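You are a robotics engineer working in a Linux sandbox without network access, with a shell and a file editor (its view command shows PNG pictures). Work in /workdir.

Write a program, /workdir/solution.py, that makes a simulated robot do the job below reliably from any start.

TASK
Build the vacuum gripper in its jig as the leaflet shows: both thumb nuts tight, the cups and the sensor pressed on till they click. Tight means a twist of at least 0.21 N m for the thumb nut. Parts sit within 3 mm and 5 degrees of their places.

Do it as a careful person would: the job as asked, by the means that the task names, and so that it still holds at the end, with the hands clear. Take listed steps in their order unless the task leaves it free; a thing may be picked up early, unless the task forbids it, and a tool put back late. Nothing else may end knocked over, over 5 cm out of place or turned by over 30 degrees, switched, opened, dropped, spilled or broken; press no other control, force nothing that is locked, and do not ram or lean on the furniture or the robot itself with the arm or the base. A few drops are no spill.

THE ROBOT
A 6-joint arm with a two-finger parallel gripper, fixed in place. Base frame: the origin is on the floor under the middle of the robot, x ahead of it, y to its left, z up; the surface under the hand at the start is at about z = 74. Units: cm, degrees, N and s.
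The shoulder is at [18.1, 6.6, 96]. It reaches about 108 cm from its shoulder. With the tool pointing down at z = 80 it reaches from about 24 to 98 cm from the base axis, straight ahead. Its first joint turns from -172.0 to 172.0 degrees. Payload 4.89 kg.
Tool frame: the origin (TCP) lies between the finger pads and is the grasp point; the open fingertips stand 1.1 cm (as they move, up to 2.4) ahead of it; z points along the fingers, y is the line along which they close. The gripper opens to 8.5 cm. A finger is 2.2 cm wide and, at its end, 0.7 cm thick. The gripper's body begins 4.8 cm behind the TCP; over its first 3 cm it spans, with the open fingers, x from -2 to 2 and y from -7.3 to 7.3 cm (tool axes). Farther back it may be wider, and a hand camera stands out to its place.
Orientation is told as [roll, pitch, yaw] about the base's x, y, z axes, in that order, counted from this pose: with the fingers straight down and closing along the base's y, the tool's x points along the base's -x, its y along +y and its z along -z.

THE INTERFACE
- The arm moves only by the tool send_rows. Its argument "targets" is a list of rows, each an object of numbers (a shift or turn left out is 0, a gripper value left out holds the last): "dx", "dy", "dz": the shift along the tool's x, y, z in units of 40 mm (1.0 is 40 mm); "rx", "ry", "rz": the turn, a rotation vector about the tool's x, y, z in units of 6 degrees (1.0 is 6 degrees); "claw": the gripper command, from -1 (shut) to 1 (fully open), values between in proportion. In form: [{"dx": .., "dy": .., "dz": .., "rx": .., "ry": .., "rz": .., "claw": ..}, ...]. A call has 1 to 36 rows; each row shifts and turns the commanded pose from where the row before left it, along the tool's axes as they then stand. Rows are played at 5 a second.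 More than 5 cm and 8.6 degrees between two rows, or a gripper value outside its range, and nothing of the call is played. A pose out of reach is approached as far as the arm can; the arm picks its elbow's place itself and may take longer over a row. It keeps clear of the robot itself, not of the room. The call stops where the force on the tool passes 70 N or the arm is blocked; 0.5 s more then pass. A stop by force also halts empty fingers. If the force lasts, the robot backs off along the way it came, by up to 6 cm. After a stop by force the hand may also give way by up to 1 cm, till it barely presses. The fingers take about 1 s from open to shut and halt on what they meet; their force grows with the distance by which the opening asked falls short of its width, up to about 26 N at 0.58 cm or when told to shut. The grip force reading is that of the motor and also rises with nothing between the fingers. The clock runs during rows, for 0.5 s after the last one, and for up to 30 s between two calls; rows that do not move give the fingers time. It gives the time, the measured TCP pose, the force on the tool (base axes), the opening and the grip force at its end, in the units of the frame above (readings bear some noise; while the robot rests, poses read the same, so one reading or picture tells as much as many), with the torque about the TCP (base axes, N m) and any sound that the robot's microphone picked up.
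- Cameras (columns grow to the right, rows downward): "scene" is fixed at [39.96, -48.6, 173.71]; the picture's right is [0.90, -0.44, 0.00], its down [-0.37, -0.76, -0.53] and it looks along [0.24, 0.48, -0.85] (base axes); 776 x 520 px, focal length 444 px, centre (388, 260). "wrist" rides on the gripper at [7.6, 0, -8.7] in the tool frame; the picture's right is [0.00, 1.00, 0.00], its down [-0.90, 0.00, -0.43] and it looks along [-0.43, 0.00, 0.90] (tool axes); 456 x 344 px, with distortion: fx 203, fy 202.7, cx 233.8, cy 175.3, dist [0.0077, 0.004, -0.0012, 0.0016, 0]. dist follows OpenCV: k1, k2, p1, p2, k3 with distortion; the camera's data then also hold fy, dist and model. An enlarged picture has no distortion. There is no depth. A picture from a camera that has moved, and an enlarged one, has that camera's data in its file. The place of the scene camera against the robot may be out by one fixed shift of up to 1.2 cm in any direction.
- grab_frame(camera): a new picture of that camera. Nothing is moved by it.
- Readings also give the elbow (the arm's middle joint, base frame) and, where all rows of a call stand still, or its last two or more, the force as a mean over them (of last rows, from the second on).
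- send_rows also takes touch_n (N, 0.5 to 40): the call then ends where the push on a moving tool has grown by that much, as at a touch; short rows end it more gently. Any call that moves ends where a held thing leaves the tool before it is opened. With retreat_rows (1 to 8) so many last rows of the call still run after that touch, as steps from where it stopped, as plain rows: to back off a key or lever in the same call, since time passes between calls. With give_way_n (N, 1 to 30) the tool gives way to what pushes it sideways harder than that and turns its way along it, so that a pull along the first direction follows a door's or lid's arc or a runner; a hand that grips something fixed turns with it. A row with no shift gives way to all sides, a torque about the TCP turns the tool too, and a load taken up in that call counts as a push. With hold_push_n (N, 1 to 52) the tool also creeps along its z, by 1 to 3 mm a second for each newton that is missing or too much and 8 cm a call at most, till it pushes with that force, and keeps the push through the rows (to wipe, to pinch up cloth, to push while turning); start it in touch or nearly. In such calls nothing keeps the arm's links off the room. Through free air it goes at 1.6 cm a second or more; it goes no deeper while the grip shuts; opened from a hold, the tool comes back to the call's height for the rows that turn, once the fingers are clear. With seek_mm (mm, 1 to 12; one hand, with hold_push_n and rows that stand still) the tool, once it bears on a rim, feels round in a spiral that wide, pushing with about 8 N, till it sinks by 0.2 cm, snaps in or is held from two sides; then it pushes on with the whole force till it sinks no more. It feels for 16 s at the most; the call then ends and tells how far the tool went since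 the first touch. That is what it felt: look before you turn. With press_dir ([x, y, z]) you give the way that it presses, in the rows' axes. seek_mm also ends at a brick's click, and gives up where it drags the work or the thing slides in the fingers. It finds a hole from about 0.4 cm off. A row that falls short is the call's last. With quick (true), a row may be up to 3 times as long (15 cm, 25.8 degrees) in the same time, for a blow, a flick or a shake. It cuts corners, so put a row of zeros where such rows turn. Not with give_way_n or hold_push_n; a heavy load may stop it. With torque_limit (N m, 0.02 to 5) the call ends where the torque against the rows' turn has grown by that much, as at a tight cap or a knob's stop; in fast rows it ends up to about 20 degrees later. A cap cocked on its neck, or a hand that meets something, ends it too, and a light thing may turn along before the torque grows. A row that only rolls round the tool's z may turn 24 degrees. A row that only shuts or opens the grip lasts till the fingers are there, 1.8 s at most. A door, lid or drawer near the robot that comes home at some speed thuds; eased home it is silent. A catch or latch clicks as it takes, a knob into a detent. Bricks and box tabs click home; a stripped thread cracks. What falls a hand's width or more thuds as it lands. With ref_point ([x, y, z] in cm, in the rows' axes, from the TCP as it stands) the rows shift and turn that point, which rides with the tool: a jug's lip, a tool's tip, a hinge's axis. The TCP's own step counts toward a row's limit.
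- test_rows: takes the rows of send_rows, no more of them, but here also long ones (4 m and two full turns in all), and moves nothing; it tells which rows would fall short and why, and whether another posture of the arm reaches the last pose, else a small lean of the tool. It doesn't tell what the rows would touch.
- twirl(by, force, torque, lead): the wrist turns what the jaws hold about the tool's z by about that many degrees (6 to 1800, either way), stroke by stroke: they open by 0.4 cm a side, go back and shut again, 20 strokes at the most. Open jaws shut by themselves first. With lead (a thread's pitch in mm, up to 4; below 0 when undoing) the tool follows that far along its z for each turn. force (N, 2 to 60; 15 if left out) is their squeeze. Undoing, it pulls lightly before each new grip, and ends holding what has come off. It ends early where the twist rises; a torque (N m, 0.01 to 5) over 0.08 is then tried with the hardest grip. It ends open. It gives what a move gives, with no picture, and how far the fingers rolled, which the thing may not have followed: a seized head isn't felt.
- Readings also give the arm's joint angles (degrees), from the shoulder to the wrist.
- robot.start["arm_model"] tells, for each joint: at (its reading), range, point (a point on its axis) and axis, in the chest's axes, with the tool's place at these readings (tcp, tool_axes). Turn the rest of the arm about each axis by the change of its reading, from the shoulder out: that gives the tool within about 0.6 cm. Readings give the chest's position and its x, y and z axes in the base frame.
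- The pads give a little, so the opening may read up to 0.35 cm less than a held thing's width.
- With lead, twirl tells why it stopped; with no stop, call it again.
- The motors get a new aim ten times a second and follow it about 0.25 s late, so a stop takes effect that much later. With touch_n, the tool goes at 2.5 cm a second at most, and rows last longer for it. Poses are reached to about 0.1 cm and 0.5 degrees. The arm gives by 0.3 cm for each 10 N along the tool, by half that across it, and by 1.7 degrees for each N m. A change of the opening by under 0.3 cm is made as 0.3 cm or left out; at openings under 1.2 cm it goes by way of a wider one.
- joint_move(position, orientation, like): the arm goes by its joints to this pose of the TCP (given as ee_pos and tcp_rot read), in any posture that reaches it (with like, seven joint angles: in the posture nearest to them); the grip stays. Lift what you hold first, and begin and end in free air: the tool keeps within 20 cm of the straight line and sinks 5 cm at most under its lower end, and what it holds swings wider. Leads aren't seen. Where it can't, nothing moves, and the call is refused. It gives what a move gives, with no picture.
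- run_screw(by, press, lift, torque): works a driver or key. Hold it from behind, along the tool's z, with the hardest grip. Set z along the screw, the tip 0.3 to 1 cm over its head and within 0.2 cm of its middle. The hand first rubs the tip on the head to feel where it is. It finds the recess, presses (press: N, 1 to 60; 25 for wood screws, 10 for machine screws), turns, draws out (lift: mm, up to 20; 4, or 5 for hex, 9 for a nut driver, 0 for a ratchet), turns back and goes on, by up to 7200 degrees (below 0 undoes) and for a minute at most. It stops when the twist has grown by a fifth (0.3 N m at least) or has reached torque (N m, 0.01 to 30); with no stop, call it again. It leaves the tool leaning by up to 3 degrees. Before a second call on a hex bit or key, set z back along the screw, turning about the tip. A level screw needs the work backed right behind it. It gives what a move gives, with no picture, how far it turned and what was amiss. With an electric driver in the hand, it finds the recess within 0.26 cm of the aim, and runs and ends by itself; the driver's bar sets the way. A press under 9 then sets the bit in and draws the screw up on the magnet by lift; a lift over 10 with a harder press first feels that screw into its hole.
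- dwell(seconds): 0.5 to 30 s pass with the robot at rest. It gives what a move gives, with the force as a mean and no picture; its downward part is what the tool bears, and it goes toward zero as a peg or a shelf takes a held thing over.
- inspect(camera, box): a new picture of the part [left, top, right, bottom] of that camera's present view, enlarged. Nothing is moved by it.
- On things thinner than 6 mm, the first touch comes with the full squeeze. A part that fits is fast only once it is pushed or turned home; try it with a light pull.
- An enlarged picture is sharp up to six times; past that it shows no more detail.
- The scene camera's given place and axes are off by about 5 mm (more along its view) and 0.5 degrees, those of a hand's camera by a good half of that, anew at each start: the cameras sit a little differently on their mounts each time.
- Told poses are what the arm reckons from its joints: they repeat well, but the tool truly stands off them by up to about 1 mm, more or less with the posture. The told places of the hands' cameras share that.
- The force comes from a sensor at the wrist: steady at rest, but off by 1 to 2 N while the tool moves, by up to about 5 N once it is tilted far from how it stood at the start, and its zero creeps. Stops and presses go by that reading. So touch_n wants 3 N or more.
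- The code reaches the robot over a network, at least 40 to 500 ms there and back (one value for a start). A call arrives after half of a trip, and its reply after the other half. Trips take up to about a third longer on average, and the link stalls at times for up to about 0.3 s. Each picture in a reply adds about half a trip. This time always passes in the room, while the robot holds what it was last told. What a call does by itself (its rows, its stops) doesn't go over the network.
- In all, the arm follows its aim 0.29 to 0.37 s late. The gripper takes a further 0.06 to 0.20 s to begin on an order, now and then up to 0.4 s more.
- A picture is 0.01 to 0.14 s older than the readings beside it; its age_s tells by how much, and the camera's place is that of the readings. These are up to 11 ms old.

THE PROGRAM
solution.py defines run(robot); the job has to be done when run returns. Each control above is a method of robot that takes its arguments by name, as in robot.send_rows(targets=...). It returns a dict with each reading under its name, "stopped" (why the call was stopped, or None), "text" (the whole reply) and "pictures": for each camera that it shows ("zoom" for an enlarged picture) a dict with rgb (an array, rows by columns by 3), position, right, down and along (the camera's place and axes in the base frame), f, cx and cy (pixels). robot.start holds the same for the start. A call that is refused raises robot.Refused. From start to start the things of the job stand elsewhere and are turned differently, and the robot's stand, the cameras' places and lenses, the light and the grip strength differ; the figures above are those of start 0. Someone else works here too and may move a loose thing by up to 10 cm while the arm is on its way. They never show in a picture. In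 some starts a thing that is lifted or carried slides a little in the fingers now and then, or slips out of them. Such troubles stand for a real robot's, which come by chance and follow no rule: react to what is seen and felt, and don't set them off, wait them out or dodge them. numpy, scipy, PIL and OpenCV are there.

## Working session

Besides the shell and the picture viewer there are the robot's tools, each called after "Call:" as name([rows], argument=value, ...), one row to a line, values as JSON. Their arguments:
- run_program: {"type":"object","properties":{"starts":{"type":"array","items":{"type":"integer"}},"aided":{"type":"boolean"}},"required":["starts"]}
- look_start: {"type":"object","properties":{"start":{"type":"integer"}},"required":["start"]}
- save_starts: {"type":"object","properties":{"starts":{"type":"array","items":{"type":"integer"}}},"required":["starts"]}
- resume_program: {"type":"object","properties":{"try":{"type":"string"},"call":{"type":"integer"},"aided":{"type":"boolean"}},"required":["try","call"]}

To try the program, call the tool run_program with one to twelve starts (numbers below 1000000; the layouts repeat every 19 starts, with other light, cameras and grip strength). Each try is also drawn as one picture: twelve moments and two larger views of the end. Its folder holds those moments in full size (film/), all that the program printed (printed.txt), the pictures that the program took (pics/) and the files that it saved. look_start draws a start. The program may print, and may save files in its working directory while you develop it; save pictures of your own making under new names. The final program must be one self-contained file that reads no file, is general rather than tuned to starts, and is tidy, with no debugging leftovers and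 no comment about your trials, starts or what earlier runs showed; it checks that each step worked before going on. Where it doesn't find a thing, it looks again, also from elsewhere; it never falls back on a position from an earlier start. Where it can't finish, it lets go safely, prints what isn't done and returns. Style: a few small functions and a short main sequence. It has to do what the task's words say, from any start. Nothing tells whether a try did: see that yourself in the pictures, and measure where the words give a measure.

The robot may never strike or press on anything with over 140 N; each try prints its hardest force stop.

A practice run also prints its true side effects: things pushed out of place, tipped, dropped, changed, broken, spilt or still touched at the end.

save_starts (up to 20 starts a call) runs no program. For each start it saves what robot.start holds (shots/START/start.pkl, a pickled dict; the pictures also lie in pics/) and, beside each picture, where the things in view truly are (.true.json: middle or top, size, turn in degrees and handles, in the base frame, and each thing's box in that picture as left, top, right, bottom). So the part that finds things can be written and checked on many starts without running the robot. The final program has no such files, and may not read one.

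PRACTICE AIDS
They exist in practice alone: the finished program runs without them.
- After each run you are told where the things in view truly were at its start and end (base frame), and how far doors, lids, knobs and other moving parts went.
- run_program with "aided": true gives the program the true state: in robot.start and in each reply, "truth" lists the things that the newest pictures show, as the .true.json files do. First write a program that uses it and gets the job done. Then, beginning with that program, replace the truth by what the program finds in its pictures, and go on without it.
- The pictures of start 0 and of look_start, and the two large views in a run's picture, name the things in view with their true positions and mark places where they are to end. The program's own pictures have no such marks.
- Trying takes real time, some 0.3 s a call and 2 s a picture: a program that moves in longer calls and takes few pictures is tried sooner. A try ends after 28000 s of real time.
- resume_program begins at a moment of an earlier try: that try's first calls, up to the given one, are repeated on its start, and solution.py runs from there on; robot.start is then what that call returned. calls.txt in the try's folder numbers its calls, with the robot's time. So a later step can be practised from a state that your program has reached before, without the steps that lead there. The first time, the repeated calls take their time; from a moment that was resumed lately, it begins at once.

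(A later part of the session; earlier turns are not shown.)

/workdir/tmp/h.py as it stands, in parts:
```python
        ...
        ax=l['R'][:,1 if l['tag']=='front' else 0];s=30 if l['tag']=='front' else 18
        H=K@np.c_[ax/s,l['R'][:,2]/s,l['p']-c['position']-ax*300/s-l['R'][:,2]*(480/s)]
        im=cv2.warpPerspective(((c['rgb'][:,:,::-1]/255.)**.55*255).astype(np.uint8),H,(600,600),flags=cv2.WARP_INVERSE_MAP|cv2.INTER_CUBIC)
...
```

```bash
cd /workdir; d=$(ls -d runs/* | tail -1); cat $d/out.txt
```

```text
  0.00   0.30   0.00   0.00   0.00   0.00 | -0.10 -0.40  0.00  0.01 -0.02 -0.06
  0.00   0.60   0.00   0.00   0.00   0.00 | -0.10 -0.70 -0.10  0.01 -0.02 -0.06
  0.00   0.90   0.00   0.00   0.00   0.00 | -1.10 -0.20 -0.20  0.01 -0.02 -0.06
  0.00   1.20   0.00   0.00   0.00   0.00 | -0.20 -0.00 -0.40 -0.00 -0.01 -0.07
  0.00   1.50   0.00   0.00   0.00   0.00 | -0.30 -0.50 -0.20 -0.00 -0.02 -0.07
  0.00   1.80   0.00   0.00   0.00   0.00 | -0.30 -0.80 -0.20 -0.00 -0.02 -0.07
  0.00   1.50   0.00   0.00   0.00   0.00 | -0.30 -0.50 -0.20 -0.00 -0.02 -0.07
  0.00   1.20   0.00   0.00   0.00   0.00 | -0.30 -0.20 -0.30  0.00 -0.02 -0.07
  0.00   0.90   0.00   0.00   0.00   0.00 | -0.30  0.10 -0.20 -0.00 -0.02 -0.07
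  0.00   0.60   0.00   0.00   0.00   0.00 | -0.30  0.40 -0.30 -0.00 -0.02 -0.07
  0.00   0.30   0.00   0.00   0.00   0.00 | -0.40 -0.40 -0.10 -0.00 -0.02 -0.06
  0.00  -0.00   0.00   0.00   0.00   0.00 | -0.40  0.30 -0.10 -0.01 -0.01 -0.06
  0.00  -0.30   0.00   0.00   0.00   0.00 | -0.40  0.60 -0.10 -0.01 -0.01 -0.06
  0.30  -0.30   0.00   0.00   0.00   0.00 |  0.00 -0.20 -0.20 -0.01 -0.03 -0.06
  0.60  -0.30   0.00   0.00   0.00   0.00 | -0.30 -0.20 -0.20 -0.01 -0.03 -0.06
  0.90  -0.30   0.00   0.00   0.00   0.00 | -0.60 -0.20 -0.20 -0.01 -0.03 -0.06
  1.20  -0.30   0.00   0.00   0.00   0.00 | -0.90 -0.20 -0.20 -0.01 -0.03 -0.06
  1.50  -0.30   0.00   0.00   0.00   0.00 | -0.50  0.50 -0.20  0.01 -0.01 -0.06
  1.20  -0.30   0.00   0.00   0.00   0.00 | -0.20  0.40 -0.20  0.01 -0.02 -0.06
  0.90  -0.30   0.00   0.00   0.00   0.00 | -0.70 -0.10 -0.10 -0.00 -0.02 -0.06
  0.60  -0.30   0.00   0.00   0.00   0.00 | -0.40 -0.20 -0.10 -0.01 -0.02 -0.06
  0.30  -0.30   0.00   0.00   0.00   0.00 | -0.10 -0.20 -0.10 -0.01 -0.02 -0.06
 -0.00  -0.30   0.00   0.00   0.00   0.00 |  0.20 -0.20 -0.10 -0.01 -0.02 -0.06
 -0.30  -0.30   0.00   0.00   0.00   0.00 | -0.90 -0.10  0.00 -0.00 -0.02 -0.07
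 -0.30  -0.30   0.00   0.10   0.00   0.10 | -0.50 -0.10 -0.10 -0.10 -0.00 -0.17
 -0.30  -0.30   0.00   0.20   0.00   0.20 | -0.50 -0.10 -0.10 -0.20 -0.01 -0.27
 -0.30  -0.30   0.00   0.30   0.00   0.30 | -0.60 -0.20  0.00  0.02 -0.44  0.15
 -0.30  -0.30   0.00   0.40   0.00   0.40 | -0.60 -0.10 -0.10 -0.08 -0.43  0.04
 -0.30  -0.30   0.00   0.50   0.00   0.50 | -0.60 -0.10 -0.10 -0.18 -0.43 -0.06
 -0.30  -0.30   0.00   0.60   0.00   0.60 | -0.60 -0.30 -0.10  0.11 -0.11 -0.16
 -0.30  -0.30   0.00   0.50   0.00   0.50 | -0.50 -0.20  0.00  0.21 -0.12 -0.05
 -0.30  -0.30   0.00   0.40   0.00   0.40 | -0.50 -0.10  0.00 -0.07 -0.44  0.05
 -0.30  -0.30   0.00   0.30   0.00   0.30 | -0.60 -0.10  0.00  0.02 -0.43  0.15
 -0.30  -0.30   0.00   0.20   0.00   0.20 | -0.60 -0.10  0.00  0.12 -0.43  0.25
 -0.30  -0.30   0.00   0.10   0.00   0.10 | -0.60  0.10 -0.10  0.03 -0.13 -0.05
 -0.30  -0.30   0.00   0.00   0.00   0.00 | -0.70 -0.00  0.00  0.16 -0.18  0.08
 -0.30  -0.30   0.00  -0.10   0.00  -0.10 | -0.70 -0.00  0.00  0.26 -0.18  0.18
 -0.30  -0.30   0.00  -0.20   0.00  -0.20 | -0.60  0.10  0.10  0.05 -0.41 -0.07
 -0.30  -0.30 -20.00  -0.20   0.00  -0.20 | -0.30 -0.00 -0.30  0.10 -0.34 -0.04
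 -0.30  -0.30 -30.00  -0.20   0.00  -0.20 | -0.40  0.20 -0.40  0.10 -0.37 -0.04
 -0.30  -0.30 -40.00  -0.20   0.00  -0.20 | -0.20  0.10 -0.50  0.10 -0.38 -0.03
 -0.30  -0.30   0.00  -0.20   0.00  -0.20 | -0.20 -0.50 -0.10  0.10 -0.37 -0.05
 -0.30  -0.30 -20.00  -0.20   0.00  -0.20 |  0.00 -0.50  0.00  0.11 -0.36 -0.05
 -0.30  -0.30 -30.00  -0.20   0.00  -0.20 | -0.10 -0.40  0.20  0.11 -0.36 -0.04
 -0.30  -0.30 -40.00  -0.20   0.00  -0.20 | -0.20 -0.50 -0.10  0.10 -0.38 -0.03
 -0.30  -0.30   0.00  -0.20   0.00  -0.20 | -0.40 -0.50 -0.50  0.10 -0.38 -0.03
 -0.30  29.70   0.00  -0.20   0.00   2.80 | -0.20 -0.60 -0.30  0.05 -0.32 -0.15
 -0.30  -0.30   0.00  -0.20   0.00  -0.20 | -0.80 -0.10 -0.40  0.17 -0.36  0.02
 -0.30  29.70   0.00  -0.20   0.00   2.80 | -1.60 -0.40 -0.30  0.16 -0.37 -0.05
 -0.30  -0.30   0.00  -0.20   0.00  -0.20 | -1.70  0.30 -0.30  0.28 -0.41  0.09
```

```bash
cd /workdir
cat > dev/p1_shapes.py <<'E'
"""Builds the vacuum gripper in its jig.

Lengths are in cm and angles in degrees. A pose is a 4x4 matrix in the base frame. A part's own frame
has its origin under the middle of its foot, x along its length and z up.
"""
import itertools

import cv2
import numpy as np
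from scipy.spatial.transform import Rotation

inv, norm = np.linalg.inv, np.linalg.norm


# ---------------------------------------------------------------- poses and shapes

def shift(x=0.0, y=0.0, z=0.0):
    pose = np.eye(4)
    pose[:3, 3] = x, y, z
    return pose


def turn(x=0.0, y=0.0, z=0.0):
    """The turn by a rotation vector."""
    pose = np.eye(4)
    pose[:3, :3] = Rotation.from_rotvec([x, y, z], degrees=True).as_matrix()
    return pose


def rotvec(pose):
    return Rotation.from_matrix(pose[:3, :3]).as_rotvec(degrees=True)


def apply(pose, points):
    return np.asarray(points, float) @ pose[:3, :3].T + pose[:3, 3]


def heading(pose):
    return np.degrees(np.arctan2(pose[1, 0], pose[0, 0]))


def tilt(pose):
    return np.degrees(np.arccos(np.clip(pose[2, 2], -1, 1)))


def wrap(angle, period=360):
    return (angle + period / 2) % period - period / 2


def box(x, y, z0, z1, length, width, edges='tbv'):
    """A solid; edges names those that show in a picture: t(op), b(ottom), v(ertical)."""
    return (x, y, z0, z1, length / 2, width / 2, 0), edges


def rod(x, z0, z1, radius, edges='tbv', y=0):
    return (x, y, z0, z1, 0, 0, radius), edges


def ring(x, z, radius, y=0):
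    """A circle that shows but has no bulk, such as the rim of a hole."""
    return rod(x, z, z, radius, 't', y)


def pair(make, *places):
    return [make(side * x) for x in places for side in (-1, 1)]


class Shape:
    """Upright boxes and rods, with sample points along their edges."""

    def __init__(self, pieces):
        self.pieces = pieces
        self.solids = np.array([solid for solid, _ in pieces if solid[3] > solid[2]], float)
        half = self.solids[:, 4:6] + self.solids[:, 6:]
        low = np.c_[self.solids[:, :2] - half, self.solids[:, 2]].min(0)
        high = np.c_[self.solids[:, :2] + half, self.solids[:, 3]].max(0)
        self.corners = np.array(list(itertools.product(*zip(low, high))))
        self.middle, self.size = (low + high) / 2, high - low

    def distance(self, points):
        """How far each point is outside the shape; negative inside."""
        s, p = self.solids, points[..., None, :]
        qx, qy = abs(p[..., 0] - s[:, 0]) - s[:, 4], abs(p[..., 1] - s[:, 1]) - s[:, 5]
        flat = np.hypot(qx.clip(0), qy.clip(0)) + np.maximum(qx, qy).clip(max=0) - s[:, 6]
        return np.maximum(flat, np.maximum(s[:, 2] - p[..., 2], p[..., 2] - s[:, 3])).min(-1)

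    def edges(self, eye, spacing):
        """Points on the edges and on the outline as seen from the eye, and their tangents."""
        lines = []
        for (x, y, z0, z1, hx, hy, r), which in self.pieces:
            levels = [z for z, letter in ((z1, 't'), (z0, 'b')) if letter in which]
            if r:
                a = np.linspace(0, 2 * np.pi, int(np.clip(2 * np.pi * r / spacing, 12, 48)) + 1)
                lines += [np.c_[x + r * np.cos(a), y + r * np.sin(a), z + 0 * a] for z in levels]
                aside = np.arccos(min(1, r / np.hypot(eye[0] - x, eye[1] - y)))
                a = np.arctan2(eye[1] - y, eye[0] - x) + np.array([-aside, aside])
                posts, spans = np.c_[x + r * np.cos(a), y + r * np.sin(a)], []
            else:
                posts = np.array([x, y]) + np.array([[-hx, -hy], [hx, -hy], [hx, hy], [-hx, hy]])
                spans = [((*posts[i - 1], z), (*posts[i], z)) for i in range(4) for z in levels]
            spans += [((*post, z0), (*post, z1)) for post in posts if 'v' in which]
            lines += [np.linspace(a, b, int(norm(np.subtract(a, b)) / spacing) + 2) for a, b in spans]
        points = np.vstack([np.vstack([line[:-1]]) if len(line) > 12 and np.allclose(line[0], line[-1])
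                            else (line[1:] + line[:-1]) / 2 for line in lines])
        tangents = np.vstack([line[1:] - np.roll(line[:-1], 1, 0) if len(line) > 12 and np.allclose(line[0], line[-1])
                              else line[1:] - line[:-1] for line in lines])
        return points, tangents / norm(tangents, axis=1)[:, None]


STUD, BORE, STEMS = 3.4, 1.7, (-12, -8.2, 8.2, 12)
CARTRIDGE = [rod(0, .1, 2.96, .6, 'bv'), ring(0, 3.1, .5), rod(0, 0, 3.1, .48, '')]
SHAPES = {name: Shape(pieces) for name, pieces in dict(
    jig=[box(0, 0, 0, .84, 28.8, 10.9, 't'), box(0, 0, .84, 1.97, 13.15, 7.97), ring(0, 1.97, 2.25),
         *pair(lambda x: box(x, 0, .84, 6.25, 1.55, 2.75), 10.08),
         *pair(lambda x: box(x, 0, 1.97, 2.57, 1.35, 4.07, 't'), 5.655), *pair(lambda x: ring(x, 2.68, .464), 5.73),
         *[piece for x in (-3.615, 3.615) for side in (-1, 1) for piece in
           (box(x, side * 3.21, 1.97, 2.57, 2.02, 1.255, 't'), ring(x, 2.68, .464, side * 3.286))]],
    flange=[rod(0, 0, 1, 2.2, ''), box(0, 0, 1, 2.3, 9.6, 4.8),
            *pair(lambda x: rod(x, 2.3, 8.75, .4, 'bv'), STUD), *pair(lambda x: ring(x, 8.9, .3), STUD)],
    gasket=[box(0, 0, 0, .3, 9.58, 4.78, 'tb'), box(0, 0, .3, .3, 4.43, 1.4, 't'),
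            *pair(lambda x: ring(x, .3, .472), STUD)],
    manifold=[box(0, 0, 0, 2.6, 9.57, 4.76), *pair(lambda x: box(x, 0, .7, 1.9, 1.1, 1.2, ''), 5.35),
              ring(0, 2.6, .65), *pair(lambda x: ring(x, 2.6, .65), BORE), *pair(lambda x: ring(x, 2.6, .478), STUD)],
    ejector=CARTRIDGE,
    filter=CARTRIDGE,
    beam=[box(0, 0, 0, 1.2, 27, 3.6), ring(0, 1.2, .65), *pair(lambda x: ring(x, 1.2, .65), BORE),
          *pair(lambda x: ring(x, 1.2, .425), STUD), *[ring(x, 1.2, .82) for x in STEMS]],
    stem=[rod(0, .03, .86, .795), rod(0, .86, 3.2, .6, 'bv'), rod(0, 3.2, 3.6, .5, 't'),
          rod(0, 3.6, 4.2, .4, 'v'), ring(0, 4.35, .3)],
    keeper=[box(0, 0, 0, .6, 27, 2.8), ring(0, .6, .475), *pair(lambda x: ring(x, .6, .425), STUD),
            *[ring(x, .6, .64) for x in STEMS]],
    nut=[rod(0, 0, .4, .8, ''), rod(0, .4, 1.43, 1.38), ring(0, 1.5, .43)],
    cup=[rod(0, 0, 1, .9, 'bv'), rod(0, 1.3, 1.5, 1.3, 'b'), rod(0, 1, 2.4, 1.05, ''), rod(0, 2.35, 2.4, 1.4, 't')],
    sensor=[rod(0, 0, .55, .45, ''), rod(0, .55, 2.43, .9), rod(0, 2.43, 3.05, .85, 'tv')],
).items()}


class Thing:
    def __init__(self, kind, pose, shape=None):
        self.kind, self.pose, self.shape = kind, pose, shape or SHAPES[kind]

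    @property
    def middle(self):
        return apply(self.pose, self.shape.middle)

    @property
    def corners(self):
        return apply(self.pose, self.shape.corners)

    def distance(self, points):
        return self.shape.distance(apply(inv(self.pose), points))


def clearance(points, things, enough=2.0):
    """The least distance from the points to the things, up to enough."""
    least = enough
    for thing in things:
        corners = thing.corners
        near = ((points > corners.min(0) - enough) & (points < corners.max(0) + enough)).all(-1)
        if near.any():
            least = min(least, thing.distance(points[near]).min())
    return least


# ---------------------------------------------------------------- the hand

DOWN = turn(y=180)
WIDE = 8.5


def finger_tip(opening):
    """How far the fingertips stand ahead of the TCP: they swing forward as they shut."""
    return min(np.sqrt(5.72 ** 2 - (opening / 2 - .47) ** 2) - 3.22, 2.42)


def hand_shape(opening):
    tip, half = finger_tip(opening), opening / 2
    pieces = [box(0, 0, -10.5, -4.8, 4, 8.6), rod(0, -30, -10.3, 4.2), box(-4.2, 0, -12.3, -8.4, 2.6, 4),
              box(7, 0, -12.5, -8.4, 5.6, 2.8)]
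    for side in (-1, 1):
        pieces += [box(0, side * (half + .37), tip - 3.8, tip, 2.2, .74),
                   box(0, side * (half + .7), tip - 3.8, tip - .6, 1.4, 1.4),
                   box(0, side * (half + 1.5), tip - 6, tip - 3.8, 3, 3),
                   box(0, side * (half / 2 + 2.9), -9.5, tip - 5.5, 3.6, 4.9)]
    return Shape(pieces)

E
cat > dev/p2_vision.py <<'E'

# ---------------------------------------------------------------- measuring in pictures

def camera_pose(picture):
    pose = shift(*picture['position'])
    pose[:3, :3] = Rotation.from_matrix(np.c_[picture['right'], picture['down'], picture['along']]).as_matrix()
    return pose


class View:
    """An undistorted picture, the camera's pose and the hand that shows in it."""

    def __init__(self, picture, correction, hand):
        self.told, self.hand = camera_pose(picture), hand
        self.pose = self.told @ correction
        self.f, self.centre = picture['f'], np.array([picture['cx'], picture['cy']]) - .5
        self.image = cv2.GaussianBlur(picture['rgb'].astype(np.float32), (0, 0), .8)

    def project(self, points):
        q = apply(inv(self.pose), points)
        return q[..., :2] / q[..., 2:].clip(.1) * self.f + self.centre

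    def inside(self, pixels, margin=3):
        return ((pixels > margin) & (pixels < np.array(self.image.shape[1::-1]) - margin - 1)).all(-1)

    def colours(self, pixels):
        pixels = pixels.astype(np.float32)
        return cv2.remap(self.image, pixels[..., 0], pixels[..., 1], cv2.INTER_CUBIC, borderMode=cv2.BORDER_REPLICATE)

    def hidden(self, points, things, margin):
        """Which points have one of the things between them and the camera."""
        rays = self.pose[:3, 3] - points
        steps = points[:, None] + rays[:, None] * np.geomspace(.004, .75, 48)[:, None]
        hidden = np.zeros(steps.shape[:2], bool)
        for thing in things:
            corners = thing.corners
            near = ((steps > corners.min(0) - .2) & (steps < corners.max(0) + .2)).all(-1)
            hidden[near] |= thing.distance(steps[near]) < margin
        return hidden.any(1)

    def outline(self, thing, others):
        """The thing's visible edge points, their pixels and their normals in the picture."""
        spacing = min(max(8 * norm(thing.middle - self.pose[:3, 3]) / self.f, .1), .4)
        points, tangents = thing.shape.edges(apply(inv(thing.pose), self.pose[:3, 3]), spacing)
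        points, ahead = apply(thing.pose, points), apply(thing.pose, points + .01 * tangents)
        keep = self.inside(self.project(points))
        keep[keep] = ~self.hidden(points[keep], [thing], -.012)
        keep[keep] = ~self.hidden(points[keep], [self.hand], .08) & ~self.hidden(points[keep], others, -.012)
        pixels = self.project(points[keep])
        along = self.project(ahead[keep]) - pixels
        return points[keep], pixels, np.c_[-along[:, 1], along[:, 0]] / norm(along, axis=1)[:, None].clip(1e-9)

    def contrast(self, pixels, normals, reach):
        """The colour gradient across each edge point, in half pixels from -reach to reach."""
        steps = np.arange(-reach - .5, reach + .6, .5)
        across = pixels[:, None] + normals[:, None] * steps[:, None]
        profile = sum(self.colours(across + side * normals[:, None, ::-1] * [-1, 1]) for side in (-1, 0, 1)) / 3
        return norm(profile[:, 2:] - profile[:, :-2], axis=2)

    def offsets(self, pixels, normals, reach):
        """How many pixels the nearest strong edge is off along each normal, and a weight for it."""
        g = self.contrast(pixels, normals, reach + .5)
        steps = np.arange(-reach, reach + .1, .5)
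        before, at, after = g[:, :-2], g[:, 1:-1], g[:, 2:]
        score = np.sqrt(at) * (at > before) * (at >= after) * np.exp(-(steps / reach) ** 2)
        best = np.arange(len(g)), score.argmax(1)
        before, at, after = before[best], at[best], after[best]
        fine = .25 * np.clip((before - after) / (before - 2 * at + after - 1e-6), -1, 1)
        return steps[best[1]] + fine, np.clip((at - 1.5) / 6, 0, 1) * (score[best] > 0)


def edge_equations(view, thing, others, reach):
    """Weighted equations for a small motion (shift, turn about its middle) of the thing, and for one of the camera."""
    points, pixels, normals = view.outline(thing, others)
    if not len(points):
        return np.zeros((0, 6)), np.zeros((0, 6)), np.zeros(0), np.zeros(0)
    q = apply(inv(view.pose), points)
    scale = view.f / q[:, 2].mean()
    reach = max(2, round(reach * scale))
    offsets, weights = view.offsets(pixels, normals, reach)
    slope = np.c_[normals, -(normals * q[:, :2]).sum(1) / q[:, 2]] * view.f / q[:, 2:]
    world = slope @ view.pose[:3, :3].T
    own = np.c_[world, np.radians(np.cross(points - thing.middle, world))]
    return own / scale, -np.c_[slope, np.radians(np.cross(q, slope))] / scale, offsets / scale, weights


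def solve(rows, offsets, weights, tolerance, moved, spread):
    """A robust least-squares step; spread tells how far each unknown is expected to move in all."""
    step = np.zeros(rows.shape[1])
    for _ in range(6):
        w = weights / (1 + ((offsets - rows @ step) / tolerance) ** 2) / (4 * tolerance) ** 2
        step = np.linalg.solve(rows.T @ (rows * w[:, None]) + np.diag(spread ** -2.0),
                               rows.T @ (w * offsets) - moved / spread ** 2)
    return step


def nudge(thing, step):
    middle = thing.middle
    thing.pose = shift(*(middle + step[:3])) @ turn(*step[3:]) @ shift(*-middle) @ thing.pose


def fit(view, thing, spread, others=(), reach=.3, axes=np.eye(4)):
    """Moves the thing till its edges lie on those of the picture; returns the share of them that do.

    spread is the expected error of its shift and turn about the given axes."""
    basis, moved = np.kron(np.eye(2), axes[:3, :3]), np.zeros(6)
    for span in np.geomspace(reach, .04, 6):
        rows, _, offsets, weights = edge_equations(view, thing, others, span)
        step = solve(rows @ basis, offsets, weights, span / 4, moved, np.array(spread, float))
        nudge(thing, basis @ step)
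        moved += step
    return support(view, thing, others)


def support(view, thing, others=()):
    _, _, offsets, weights = edge_equations(view, thing, others, .12)
    limit = max(.04, 1.2 * norm(thing.middle - view.pose[:3, 3]) / view.f)
    return float((weights * (abs(offsets) < limit)).sum() / max(len(offsets), 20))


def fit_camera(views, jig, correction):
    """Fits the jig's pose and the camera's true seat on its mount to several views; returns the correction."""
    spread, moved = np.array([3, 3, 1, .001, .001, 10, .3, .3, .3, .5, .5, .5]), np.zeros(12)
    for span in np.geomspace(.6, .05, 9):
        own, camera, offsets, weights = map(np.concatenate, zip(*[edge_equations(v, jig, [], span) for v in views]))
        step = solve(np.c_[own, camera], offsets, weights, span / 4, moved, spread)
        nudge(jig, step[:6])
        correction = correction @ shift(*step[6:9]) @ turn(*step[9:])
        moved += step
        for view in views:
            view.pose = view.told @ correction
    return correction

E
cat > dev/p4_arm.py <<'E'

# ---------------------------------------------------------------- the arm

class Arm:
    """The robot's controls in terms of poses."""

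    def __init__(self, robot):
        self.robot = robot
        self.read(robot.start)
        exact = self.pose.copy()
        exact[:3, :3] = Rotation.from_matrix(np.transpose(robot.start['arm_model']['tool_axes'])).as_matrix()
        self.mount = inv(exact) @ camera_pose(robot.start['pictures']['wrist'])
        self.lens = robot.start['pictures']['wrist']
        self.correction = np.eye(4)

    def read(self, reply):
        self.reply = reply
        roll, pitch, yaw = reply['tcp_rot']
        self.pose = shift(*reply['ee_pos']) @ turn(z=yaw) @ turn(y=pitch) @ turn(x=roll) @ DOWN
        self.opening, self.force = reply['width'], np.array(reply['contact_force'])
        return reply

    def rows(self, start, goal, step):
        """Rows along the straight line between two poses."""
        way, spin = goal[:3, 3] - start[:3, 3], rotvec(inv(start) @ goal)
        count = int(max(1, np.ceil(norm(way) / step), np.ceil(norm(spin[:2]) / 6), np.ceil(abs(spin[2]) / 8 + .01),
                        np.ceil(norm(spin) / 8)))
        axes = [(start @ turn(*spin * i / count))[:3, :3] for i in range(count)]
        return [dict(zip(('dx', 'dy', 'dz', 'rx', 'ry', 'rz'), map(float, np.r_[way @ a / 4, spin / 6] / count)))
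                for a in axes]

    def play(self, rows, **options):
        """Plays rows; True if they ran to their end."""
        for first in range(0, len(rows), 36):
            if self.read(self.robot.send_rows(targets=rows[first:first + 36], **options))['stopped']:
                return False
        return True

    def move(self, *poses, step=3.5, **options):
        stops = [self.pose, *poses]
        return self.play([row for a, b in zip(stops, poses) for row in self.rows(a, b, step)], **options)

    def advance(self, distance, step=.5, **options):
        """Moves along the fingers."""
        return self.move(self.pose @ shift(z=distance), step=step, **options)

    def grip(self, opening):
        self.play([dict(claw=float(np.clip(2 * opening / WIDE - 1, -1, 1)))])

    def look(self, points, margin=.8):
        """An enlarged picture that takes in the points."""
        lens = self.lens
        q = apply(inv(self.pose @ self.mount @ self.correction), points)
        depth = q[:, 2:].clip(3)
        pixels, pad = q[:, :2] / depth * lens['f'] + [lens['cx'], lens['cy']], margin * lens['f'] / depth
        size = np.array(lens['rgb'].shape[1::-1])
        low, high = (pixels - pad).min(0).clip(0, size - 20), (pixels + pad).max(0).clip(20, size)
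        span = size * max(((high - low) / size).max(), 1 / 6)
        low = ((low + high - span) / 2).clip(0, size - span)
        reply = self.robot.inspect(camera='wrist', box=[int(round(v)) for v in (*low, *(low + span))])
        picture = reply['pictures']['zoom']
        self.pose = camera_pose(picture) @ inv(self.mount)
        return View(picture, self.correction, Thing('hand', self.pose, hand_shape(self.opening)))

E
cat > dev/dbg.py <<'E'

import pickle,time,os
np.set_printoptions(precision=2,suppress=True,linewidth=170)
LOG=open('log.txt','w');NP=[0]
def log(*a):
    print(*a,file=LOG,flush=True)
def ps(T):
    R=Rotation.from_matrix(T[:3,:3]).as_euler('xyz',degrees=True)
    return '(%.2f %.2f %.2f|%.1f %.1f %.1f)'%(*T[:3,3],*R)
def draw(view,items,tag):
    im=cv2.resize(((view.image[:,:,::-1].clip(0,255)/255.)**.8*255).astype(np.uint8),None,fx=1.5,fy=1.5,interpolation=cv2.INTER_CUBIC)
    for k,(t,o) in enumerate(items):
        for u in view.outline(t,o)[1]: cv2.circle(im,tuple(np.round(((u+.5)*1.5-.5)*8).astype(int).tolist()),9,[(0,0,255),(255,0,255),(0,255,255)][k%3],-1,cv2.LINE_AA,3)
    NP[0]+=1;cv2.imwrite('d%03d_%s.jpg'%(NP[0],tag),im)
E
cat > dev/t1.py <<'E'
NAMES={'arm flange':'flange','flat gasket':'gasket','vacuum manifold':'manifold','gripper beam':'beam','keeper strip':'keeper','ejector cartridge':'ejector','filter cartridge':'filter','cup stem':'stem','thumb nut':'nut','suction cup':'cup'}
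GRIP=dict(flange=(4.8,1.2),gasket=(4.8,-.25),manifold=(4.8,.8),ejector=(1.2,2.1),filter=(1.2,2.1),beam=(3.6,.2),stem=(1.2,1.5),keeper=(2.8,0.0),nut=(2.8,.35),cup=(2.7,.9),sensor=(1.8,1.2))
def aim(arm,point,yaw,dist,lean=0):
    R=turn(z=yaw)@DOWN@turn(y=lean)
    return shift(*(np.array(point)-apply(R@arm.mount,[0,0,dist])))@R
def st(arm): 
    o=arm.reply
    return '%s F%s w%.2f g%.0f t%.0f %s'%(ps(arm.pose@DOWN),arm.force,arm.opening,o['gripper_force'],o['time'],[l for l in o['text'].split('\n') if l.split(':')[0] not in('time','ee_pos','tcp_rot','contact_force','wrist_torque','width','gripper_force','joint angles','elbow','chest position','chest axes','mean force') and not l.startswith('joints allow')])
def calibrate(arm,jig):
    views=[]
    for yaw,dist,lean in((0,32,0),(-60,24,0),(0,24,-20),(90,24,20),(90,30,0),(90,20,0)):
        arm.move(aim(arm,apply(jig.pose,[0,0,2]),yaw,dist,lean))
        views.append(arm.look(apply(jig.pose,[[x,y,2] for x in(-8,8) for y in(-5,5)]),2))
        if len(views)==1:
            best=max(((support(views[0],Thing('jig',shift(x,y)@jig.pose)),x,y) for x in np.arange(-.6,.7,.15) for y in np.arange(-.6,.7,.15)))
            jig.pose=shift(*best[1:])@jig.pose
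            log(fit(views[0],jig,[2,2,.01,.01,.01,5],reach=.6),ps(jig.pose))
    arm.correction=fit_camera(views,jig,arm.correction)
    log('cal',ps(arm.correction),ps(jig.pose),[round(support(v,jig),2) for v in views])
def pick(arm,t,yaw,others):
    w,tip=GRIP[t.kind]
    g=lambda:shift(*t.pose[:3,3])@turn(z=yaw if t.shape.size[0]<4 else yaw+wrap(heading(t.pose)-yaw,180))@shift(z=tip+finger_tip(w))@DOWN
    up=lambda p:shift(z=92-p[2,3])@p
    arm.grip(w+1.2);arm.move(up(arm.pose),up(g()),shift(z=8)@g())
    v=arm.look(t.corners);s=fit(v,t,[1,1,.02,.01,.01,5],others,.4);log('seen',t.kind,ps(t.pose),'%.2f'%s);draw(v,[(t,others)],t.kind+'_seen')
    arm.move(g(),step=1,touch_n=6);log(' down',st(arm))
    arm.grip(0);log(' shut',st(arm))
    v=arm.look(t.corners,.4);s=fit(v,t,[.2,.2,.02,.5,.5,2],others,.2);draw(v,[(t,others)],t.kind+'_shut')
    held=inv(arm.pose)@t.pose;log(' held',ps(DOWN@held),'%.2f'%s)
    arm.advance(-2,1);log(' lift',st(arm))
    return held
def settle(arm,goal):
    for k in range(5):
        e=arm.pose[:3,3]-goal[:3,3];r=rotvec(arm.pose@inv(goal))
        if k and norm(e[:2])<.035 and norm(r)<.35: break
        arm.move(goal,step=1)
    log('  settle',k,e,r)
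def place(arm,t,held,seat,entry,others):
    if abs(wrap(heading(seat@inv(held)@DOWN)-90))>90: held=held@turn(z=180)
    if t.shape.size[0]<4: held=held@turn(z=-heading(DOWN@held))
    hover=shift(z=entry+1.2)@seat@inv(held)
    up=lambda p:shift(z=max(91,hover[2,3])-p[2,3])@p
    arm.move(up(arm.pose),up(hover),hover)
    t.pose=arm.pose@held
    v=arm.look(t.corners,.6);t.pose=arm.pose@held;s=fit(v,t,[.2,.05,.1,.3,2,.3],[],.3,arm.pose);draw(v,[(t,[])]+[(o,[t]+[q for q in others if q is not o]) for o in others[-1:]],t.kind+'_hover')
    h2=inv(arm.pose)@t.pose;log(' hover',ps(DOWN@h2),'%.2f'%s,st(arm))
    held=h2
    settle(arm,shift(z=entry+.3)@seat@inv(held))
    def gap(): return (inv(seat)@arm.pose@held)[:3,3]
    ok=arm.advance(entry+.3+(.15 if t.kind not in('gasket',) else -.35),.3,touch_n=7);log(' insert',gap(),st(arm))
    if t.kind in('cup','sensor') or gap()[2]>.45 and t.kind!='nut':
        arm.play([{}]*4,hold_push_n=26 if t.kind in('cup','sensor') else 10,seek_mm=2);log(' seek',gap(),st(arm))
    if t.kind=='nut':
        for k in range(3):
            arm.read(arm.robot.twirl(by=1800,force=20,torque=.3,lead=1.25));log(' twirl',gap(),st(arm))
    t.pose=arm.pose@held
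    arm.grip(GRIP[t.kind][0]+1);log(' open',st(arm))
    arm.move(shift(z=89-arm.pose[2,3])@arm.pose,step=2)
def check(arm,t,seat,others):
    t.pose=seat.copy()
    arm.grip(WIDE);arm.move(aim(arm,t.middle,90,24 if t.shape.size[0]>12 else 19))
    v=arm.look(t.corners,1);s=fit(v,t,[.2,.2,.3,.1,.1,1],others,.3)
    log(' check',ps(inv(seat)@t.pose),'%.2f'%s)
    items=[(t,others)]
    if len(others)>1 and t.kind in('gasket','manifold','beam','keeper'):
        f=others[1];o=[q for q in others if q is not f]+[t];old=f.pose
        log(' flange',fit(v,f,[.05,.05,.01,.01,.01,.5],o,.15),ps(inv(old)@f.pose));items.append((f,o))
    draw(v,items,t.kind+'_check')
def run(robot):
    arm=Arm(robot)
    parts=[Thing(NAMES[x['name']],shift(*x['centre'][:2],x['foot_top_z'][0])@turn(z=x['yaw'])) for x in robot.start['truth']]
    parts+=[Thing('sensor',shift(64.69,-44.16,74))]
    jig=Thing('jig',shift(72,2,74)@turn(z=90))
    calibrate(arm,jig)
    built=[jig];get=lambda k,i=0:[b for b in built if b.kind==k][i]
    flat=lambda p,z:shift(*p[:2,3],jig.pose[2,3]+z)@turn(z=heading(p))
    steps=[('flange','jig',0,0,1.0,1.1),('gasket','flange',0,0,3.3,6.6),('manifold','flange',0,0,3.6,6.3),('ejector','manifold',0,-BORE,4.2,2),('filter','manifold',0,0,4.2,2),('ejector','manifold',0,BORE,4.2,2),('beam','flange',0,0,6.2,3.7)]+[('stem','beam',0,x,6.55,.85) for x in STEMS]+[('keeper','beam',0,0,7.4,3.5),('nut','flange',0,-STUD,8,1.9),('nut','flange',0,STUD,8,1.9),('cup','stem',0,0,10.15,.75),('cup','stem',1,0,10.15,.75),('sensor','keeper',0,0,7.45,.55)]
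    for kind,on,i,x,z,entry in steps:
        t=[p for p in parts if p.kind==kind][0];parts.remove(t)
        yaw=0 if kind in('filter',) or (kind=='stem' and t.pose[1,3]<-12 and t.pose[1,3]>-17) and False else 90 if kind!='flange' else 0
        if kind=='ejector' and t.pose[1,3]<-20: yaw=0
        held=pick(arm,t,yaw,[])
        seat=flat(get(on,i).pose,z)@shift(x)
        place(arm,t,held,seat,entry,built)
        check(arm,t,seat,built);built.append(t)
E
cat dev/p1_shapes.py dev/p2_vision.py dev/p4_arm.py dev/dbg.py dev/t1.py > solution.py; python3 -c "
import pickle,numpy as np
from scipy.spatial.transform import Rotation
for s in (1,2,8):
    d=pickle.load(open(f'shots/{s}/start.pkl','rb'));print(d['arm_model']['tool_axes'],d['tcp_rot'],d['pictures']['wrist']['right'],d['pictures']['wrist']['along'])
import solution as S
class R: start=d
a=S.Arm(R);print(a.mount.round(4))
"
```

```text
[[-1.0, -0.0002, 0.0001], [-0.0002, 1.0, -0.0001], [-0.0001, -0.0001, -1.0]] [0.0, 0.0, 0.0] [ 0.0015  1.     -0.0016] [ 0.4305 -0.0021 -0.9026]
[[-1.0, 0.0003, 0.001], [0.0003, 1.0, -0.0001], [-0.001, -0.0001, -1.0]] [0.0, 0.1, 0.0] [ 5.e-04  1.e+00 -7.e-04] [ 4.296e-01 -9.000e-04 -9.030e-01]
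[[-1.0, 0.0017, -0.0021], [0.0017, 1.0, -0.0015], [0.0021, -0.0015, -1.0]] [-0.1, -0.1, -0.1] [ 0.003   1.     -0.0029] [ 0.4331 -0.0039 -0.9014]
[[-0.   -0.9  -0.43  7.65]
 [ 1.   -0.   -0.    0.02]
 [ 0.   -0.43  0.9  -8.67]
 [ 0.    0.    0.    1.  ]]
```

```bash
cd /workdir; python3 -c "
import pickle,numpy as np
import solution as S
from solution import *
L=pickle.load(open('runs/005_start1/log.pkl','rb'))
d=pickle.load(open('shots/1/start.pkl','rb'))
class R: start=d
a=S.Arm(R)
E=[]
for l in L:
    T=np.eye(4);T[:3,:3]=l['R'];T[:3,3]=l['p']
    e=inv(T)@camera_pose(l['pic'])@inv(a.mount);E.append(np.r_[e[:3,3]*10,rotvec(e)])
E=np.array(E);print(E[:14].round(2));print(E.mean(0),E.std(0))
"
```

```text
[[ 0.19 -0.04  0.39 -0.02  0.   -0.03]
 [ 0.28 -0.08  0.08 -0.01 -0.01 -0.01]
 [ 0.54  0.4   0.33 -0.05  0.1   0.  ]
 [ 0.27  0.48  0.39 -0.02  0.12 -0.04]
 [ 0.28  0.15  0.36  0.03  0.08  0.01]
 [-0.13 -0.23 -0.13 -0.04 -0.04 -0.  ]
 [-0.22 -0.28  0.03 -0.08 -0.05 -0.04]
 [-0.51  0.23  0.04 -0.08 -0.07  0.04]
 [ 0.35 -0.1   0.32 -0.02 -0.01 -0.03]
 [ 0.04 -0.24  0.34 -0.06  0.05  0.03]
 [ 0.2  -0.19  0.19 -0.04 -0.03  0.03]
 [ 0.26  0.29  0.27 -0.02  0.06 -0.05]
 [ 0.35  0.08  0.13  0.01  0.04 -0.06]
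 [ 0.12 -0.14  0.44 -0.09  0.04  0.05]]
[ 0.16 -0.12  0.23 -0.03  0.02 -0.01] [0.23 0.26 0.19 0.04 0.05 0.03]
```

Call:
run_program(starts=[1], aided=true)

```text
start 1: the program ran to its end; ended at 877 s after 346 calls; force stops 0; side effects: none; picture: runs/008_start1/film.png
truly, at the start (base frame, cm): arm flange middle [49.3, -2.0, 78.5], turned 131.0 degrees; flat gasket middle [67.9, 37.9, 75.2], turned -89.0 degrees; vacuum manifold middle [64.3, 24.1, 75.3], turned -4.0 degrees; gripper beam middle [82.2, 21.3, 74.6], turned -93.0 degrees; keeper strip middle [83.0, -18.5, 75.3], turned -90.0 degrees; ejector cartridge middle [41.6, -10.1, 75.6], turned -5.0 degrees; filter cartridge middle [78.5, -17.1, 75.6], turned 96.0 degrees; ejector cartridge middle [68.3, -27.5, 75.9], turned -40.0 degrees; cup stem middle [54.0, -12.5, 76.2], turned 124.0 degrees; cup stem middle [75.9, -46.2, 76.2], turned -77.0 degrees; cup stem middle [60.7, 9.9, 76.2], turned -168.0 degrees; cup stem middle [56.2, -16.6, 76.2], turned -116.0 degrees; thumb nut middle [74.3, 28.5, 74.7], turned 155.0 degrees; thumb nut middle [73.4, 47.2, 74.7], turned -3.0 degrees; suction cup middle [51.0, -25.5, 75.2], turned 112.0 degrees; suction cup middle [63.3, -27.3, 75.2], turned -103.0 degrees
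truly, at the end (base frame, cm): arm flange middle [72.0, 2.0, 79.5], turned -90.0 degrees; flat gasket middle [72.0, 1.9, 77.6], turned -90.0 degrees; vacuum manifold middle [71.9, 1.9, 79.0], turned -90.0 degrees; gripper beam middle [72.0, 2.0, 80.9], turned -89.0 degrees; keeper strip middle [72.0, 1.9, 81.8], turned -90.0 degrees; cup stem middle [72.1, -10.0, 82.8], turned 122.0 degrees; cup stem middle [72.1, -6.3, 82.8], turned -77.0 degrees; cup stem middle [71.8, 10.1, 82.8], turned -167.0 degrees; cup stem middle [71.8, 13.9, 82.8], turned -130.0 degrees; thumb nut middle [72.0, -1.4, 82.8], turned 123.0 degrees; thumb nut middle [72.0, 5.4, 82.8], turned -65.0 degrees; suction cup middle [71.9, -10.3, 85.7], turned 111.0 degrees; suction cup middle [72.1, -6.3, 85.4], turned -103.0 degrees; suction cup middle [61.5, -12.2, 75.2], turned -73.0 degrees; suction cup middle [76.8, -38.3, 75.2], turned 91.0 degrees; part sensor middle [72.0, 2.0, 83.3], turned -75.0 degrees
```

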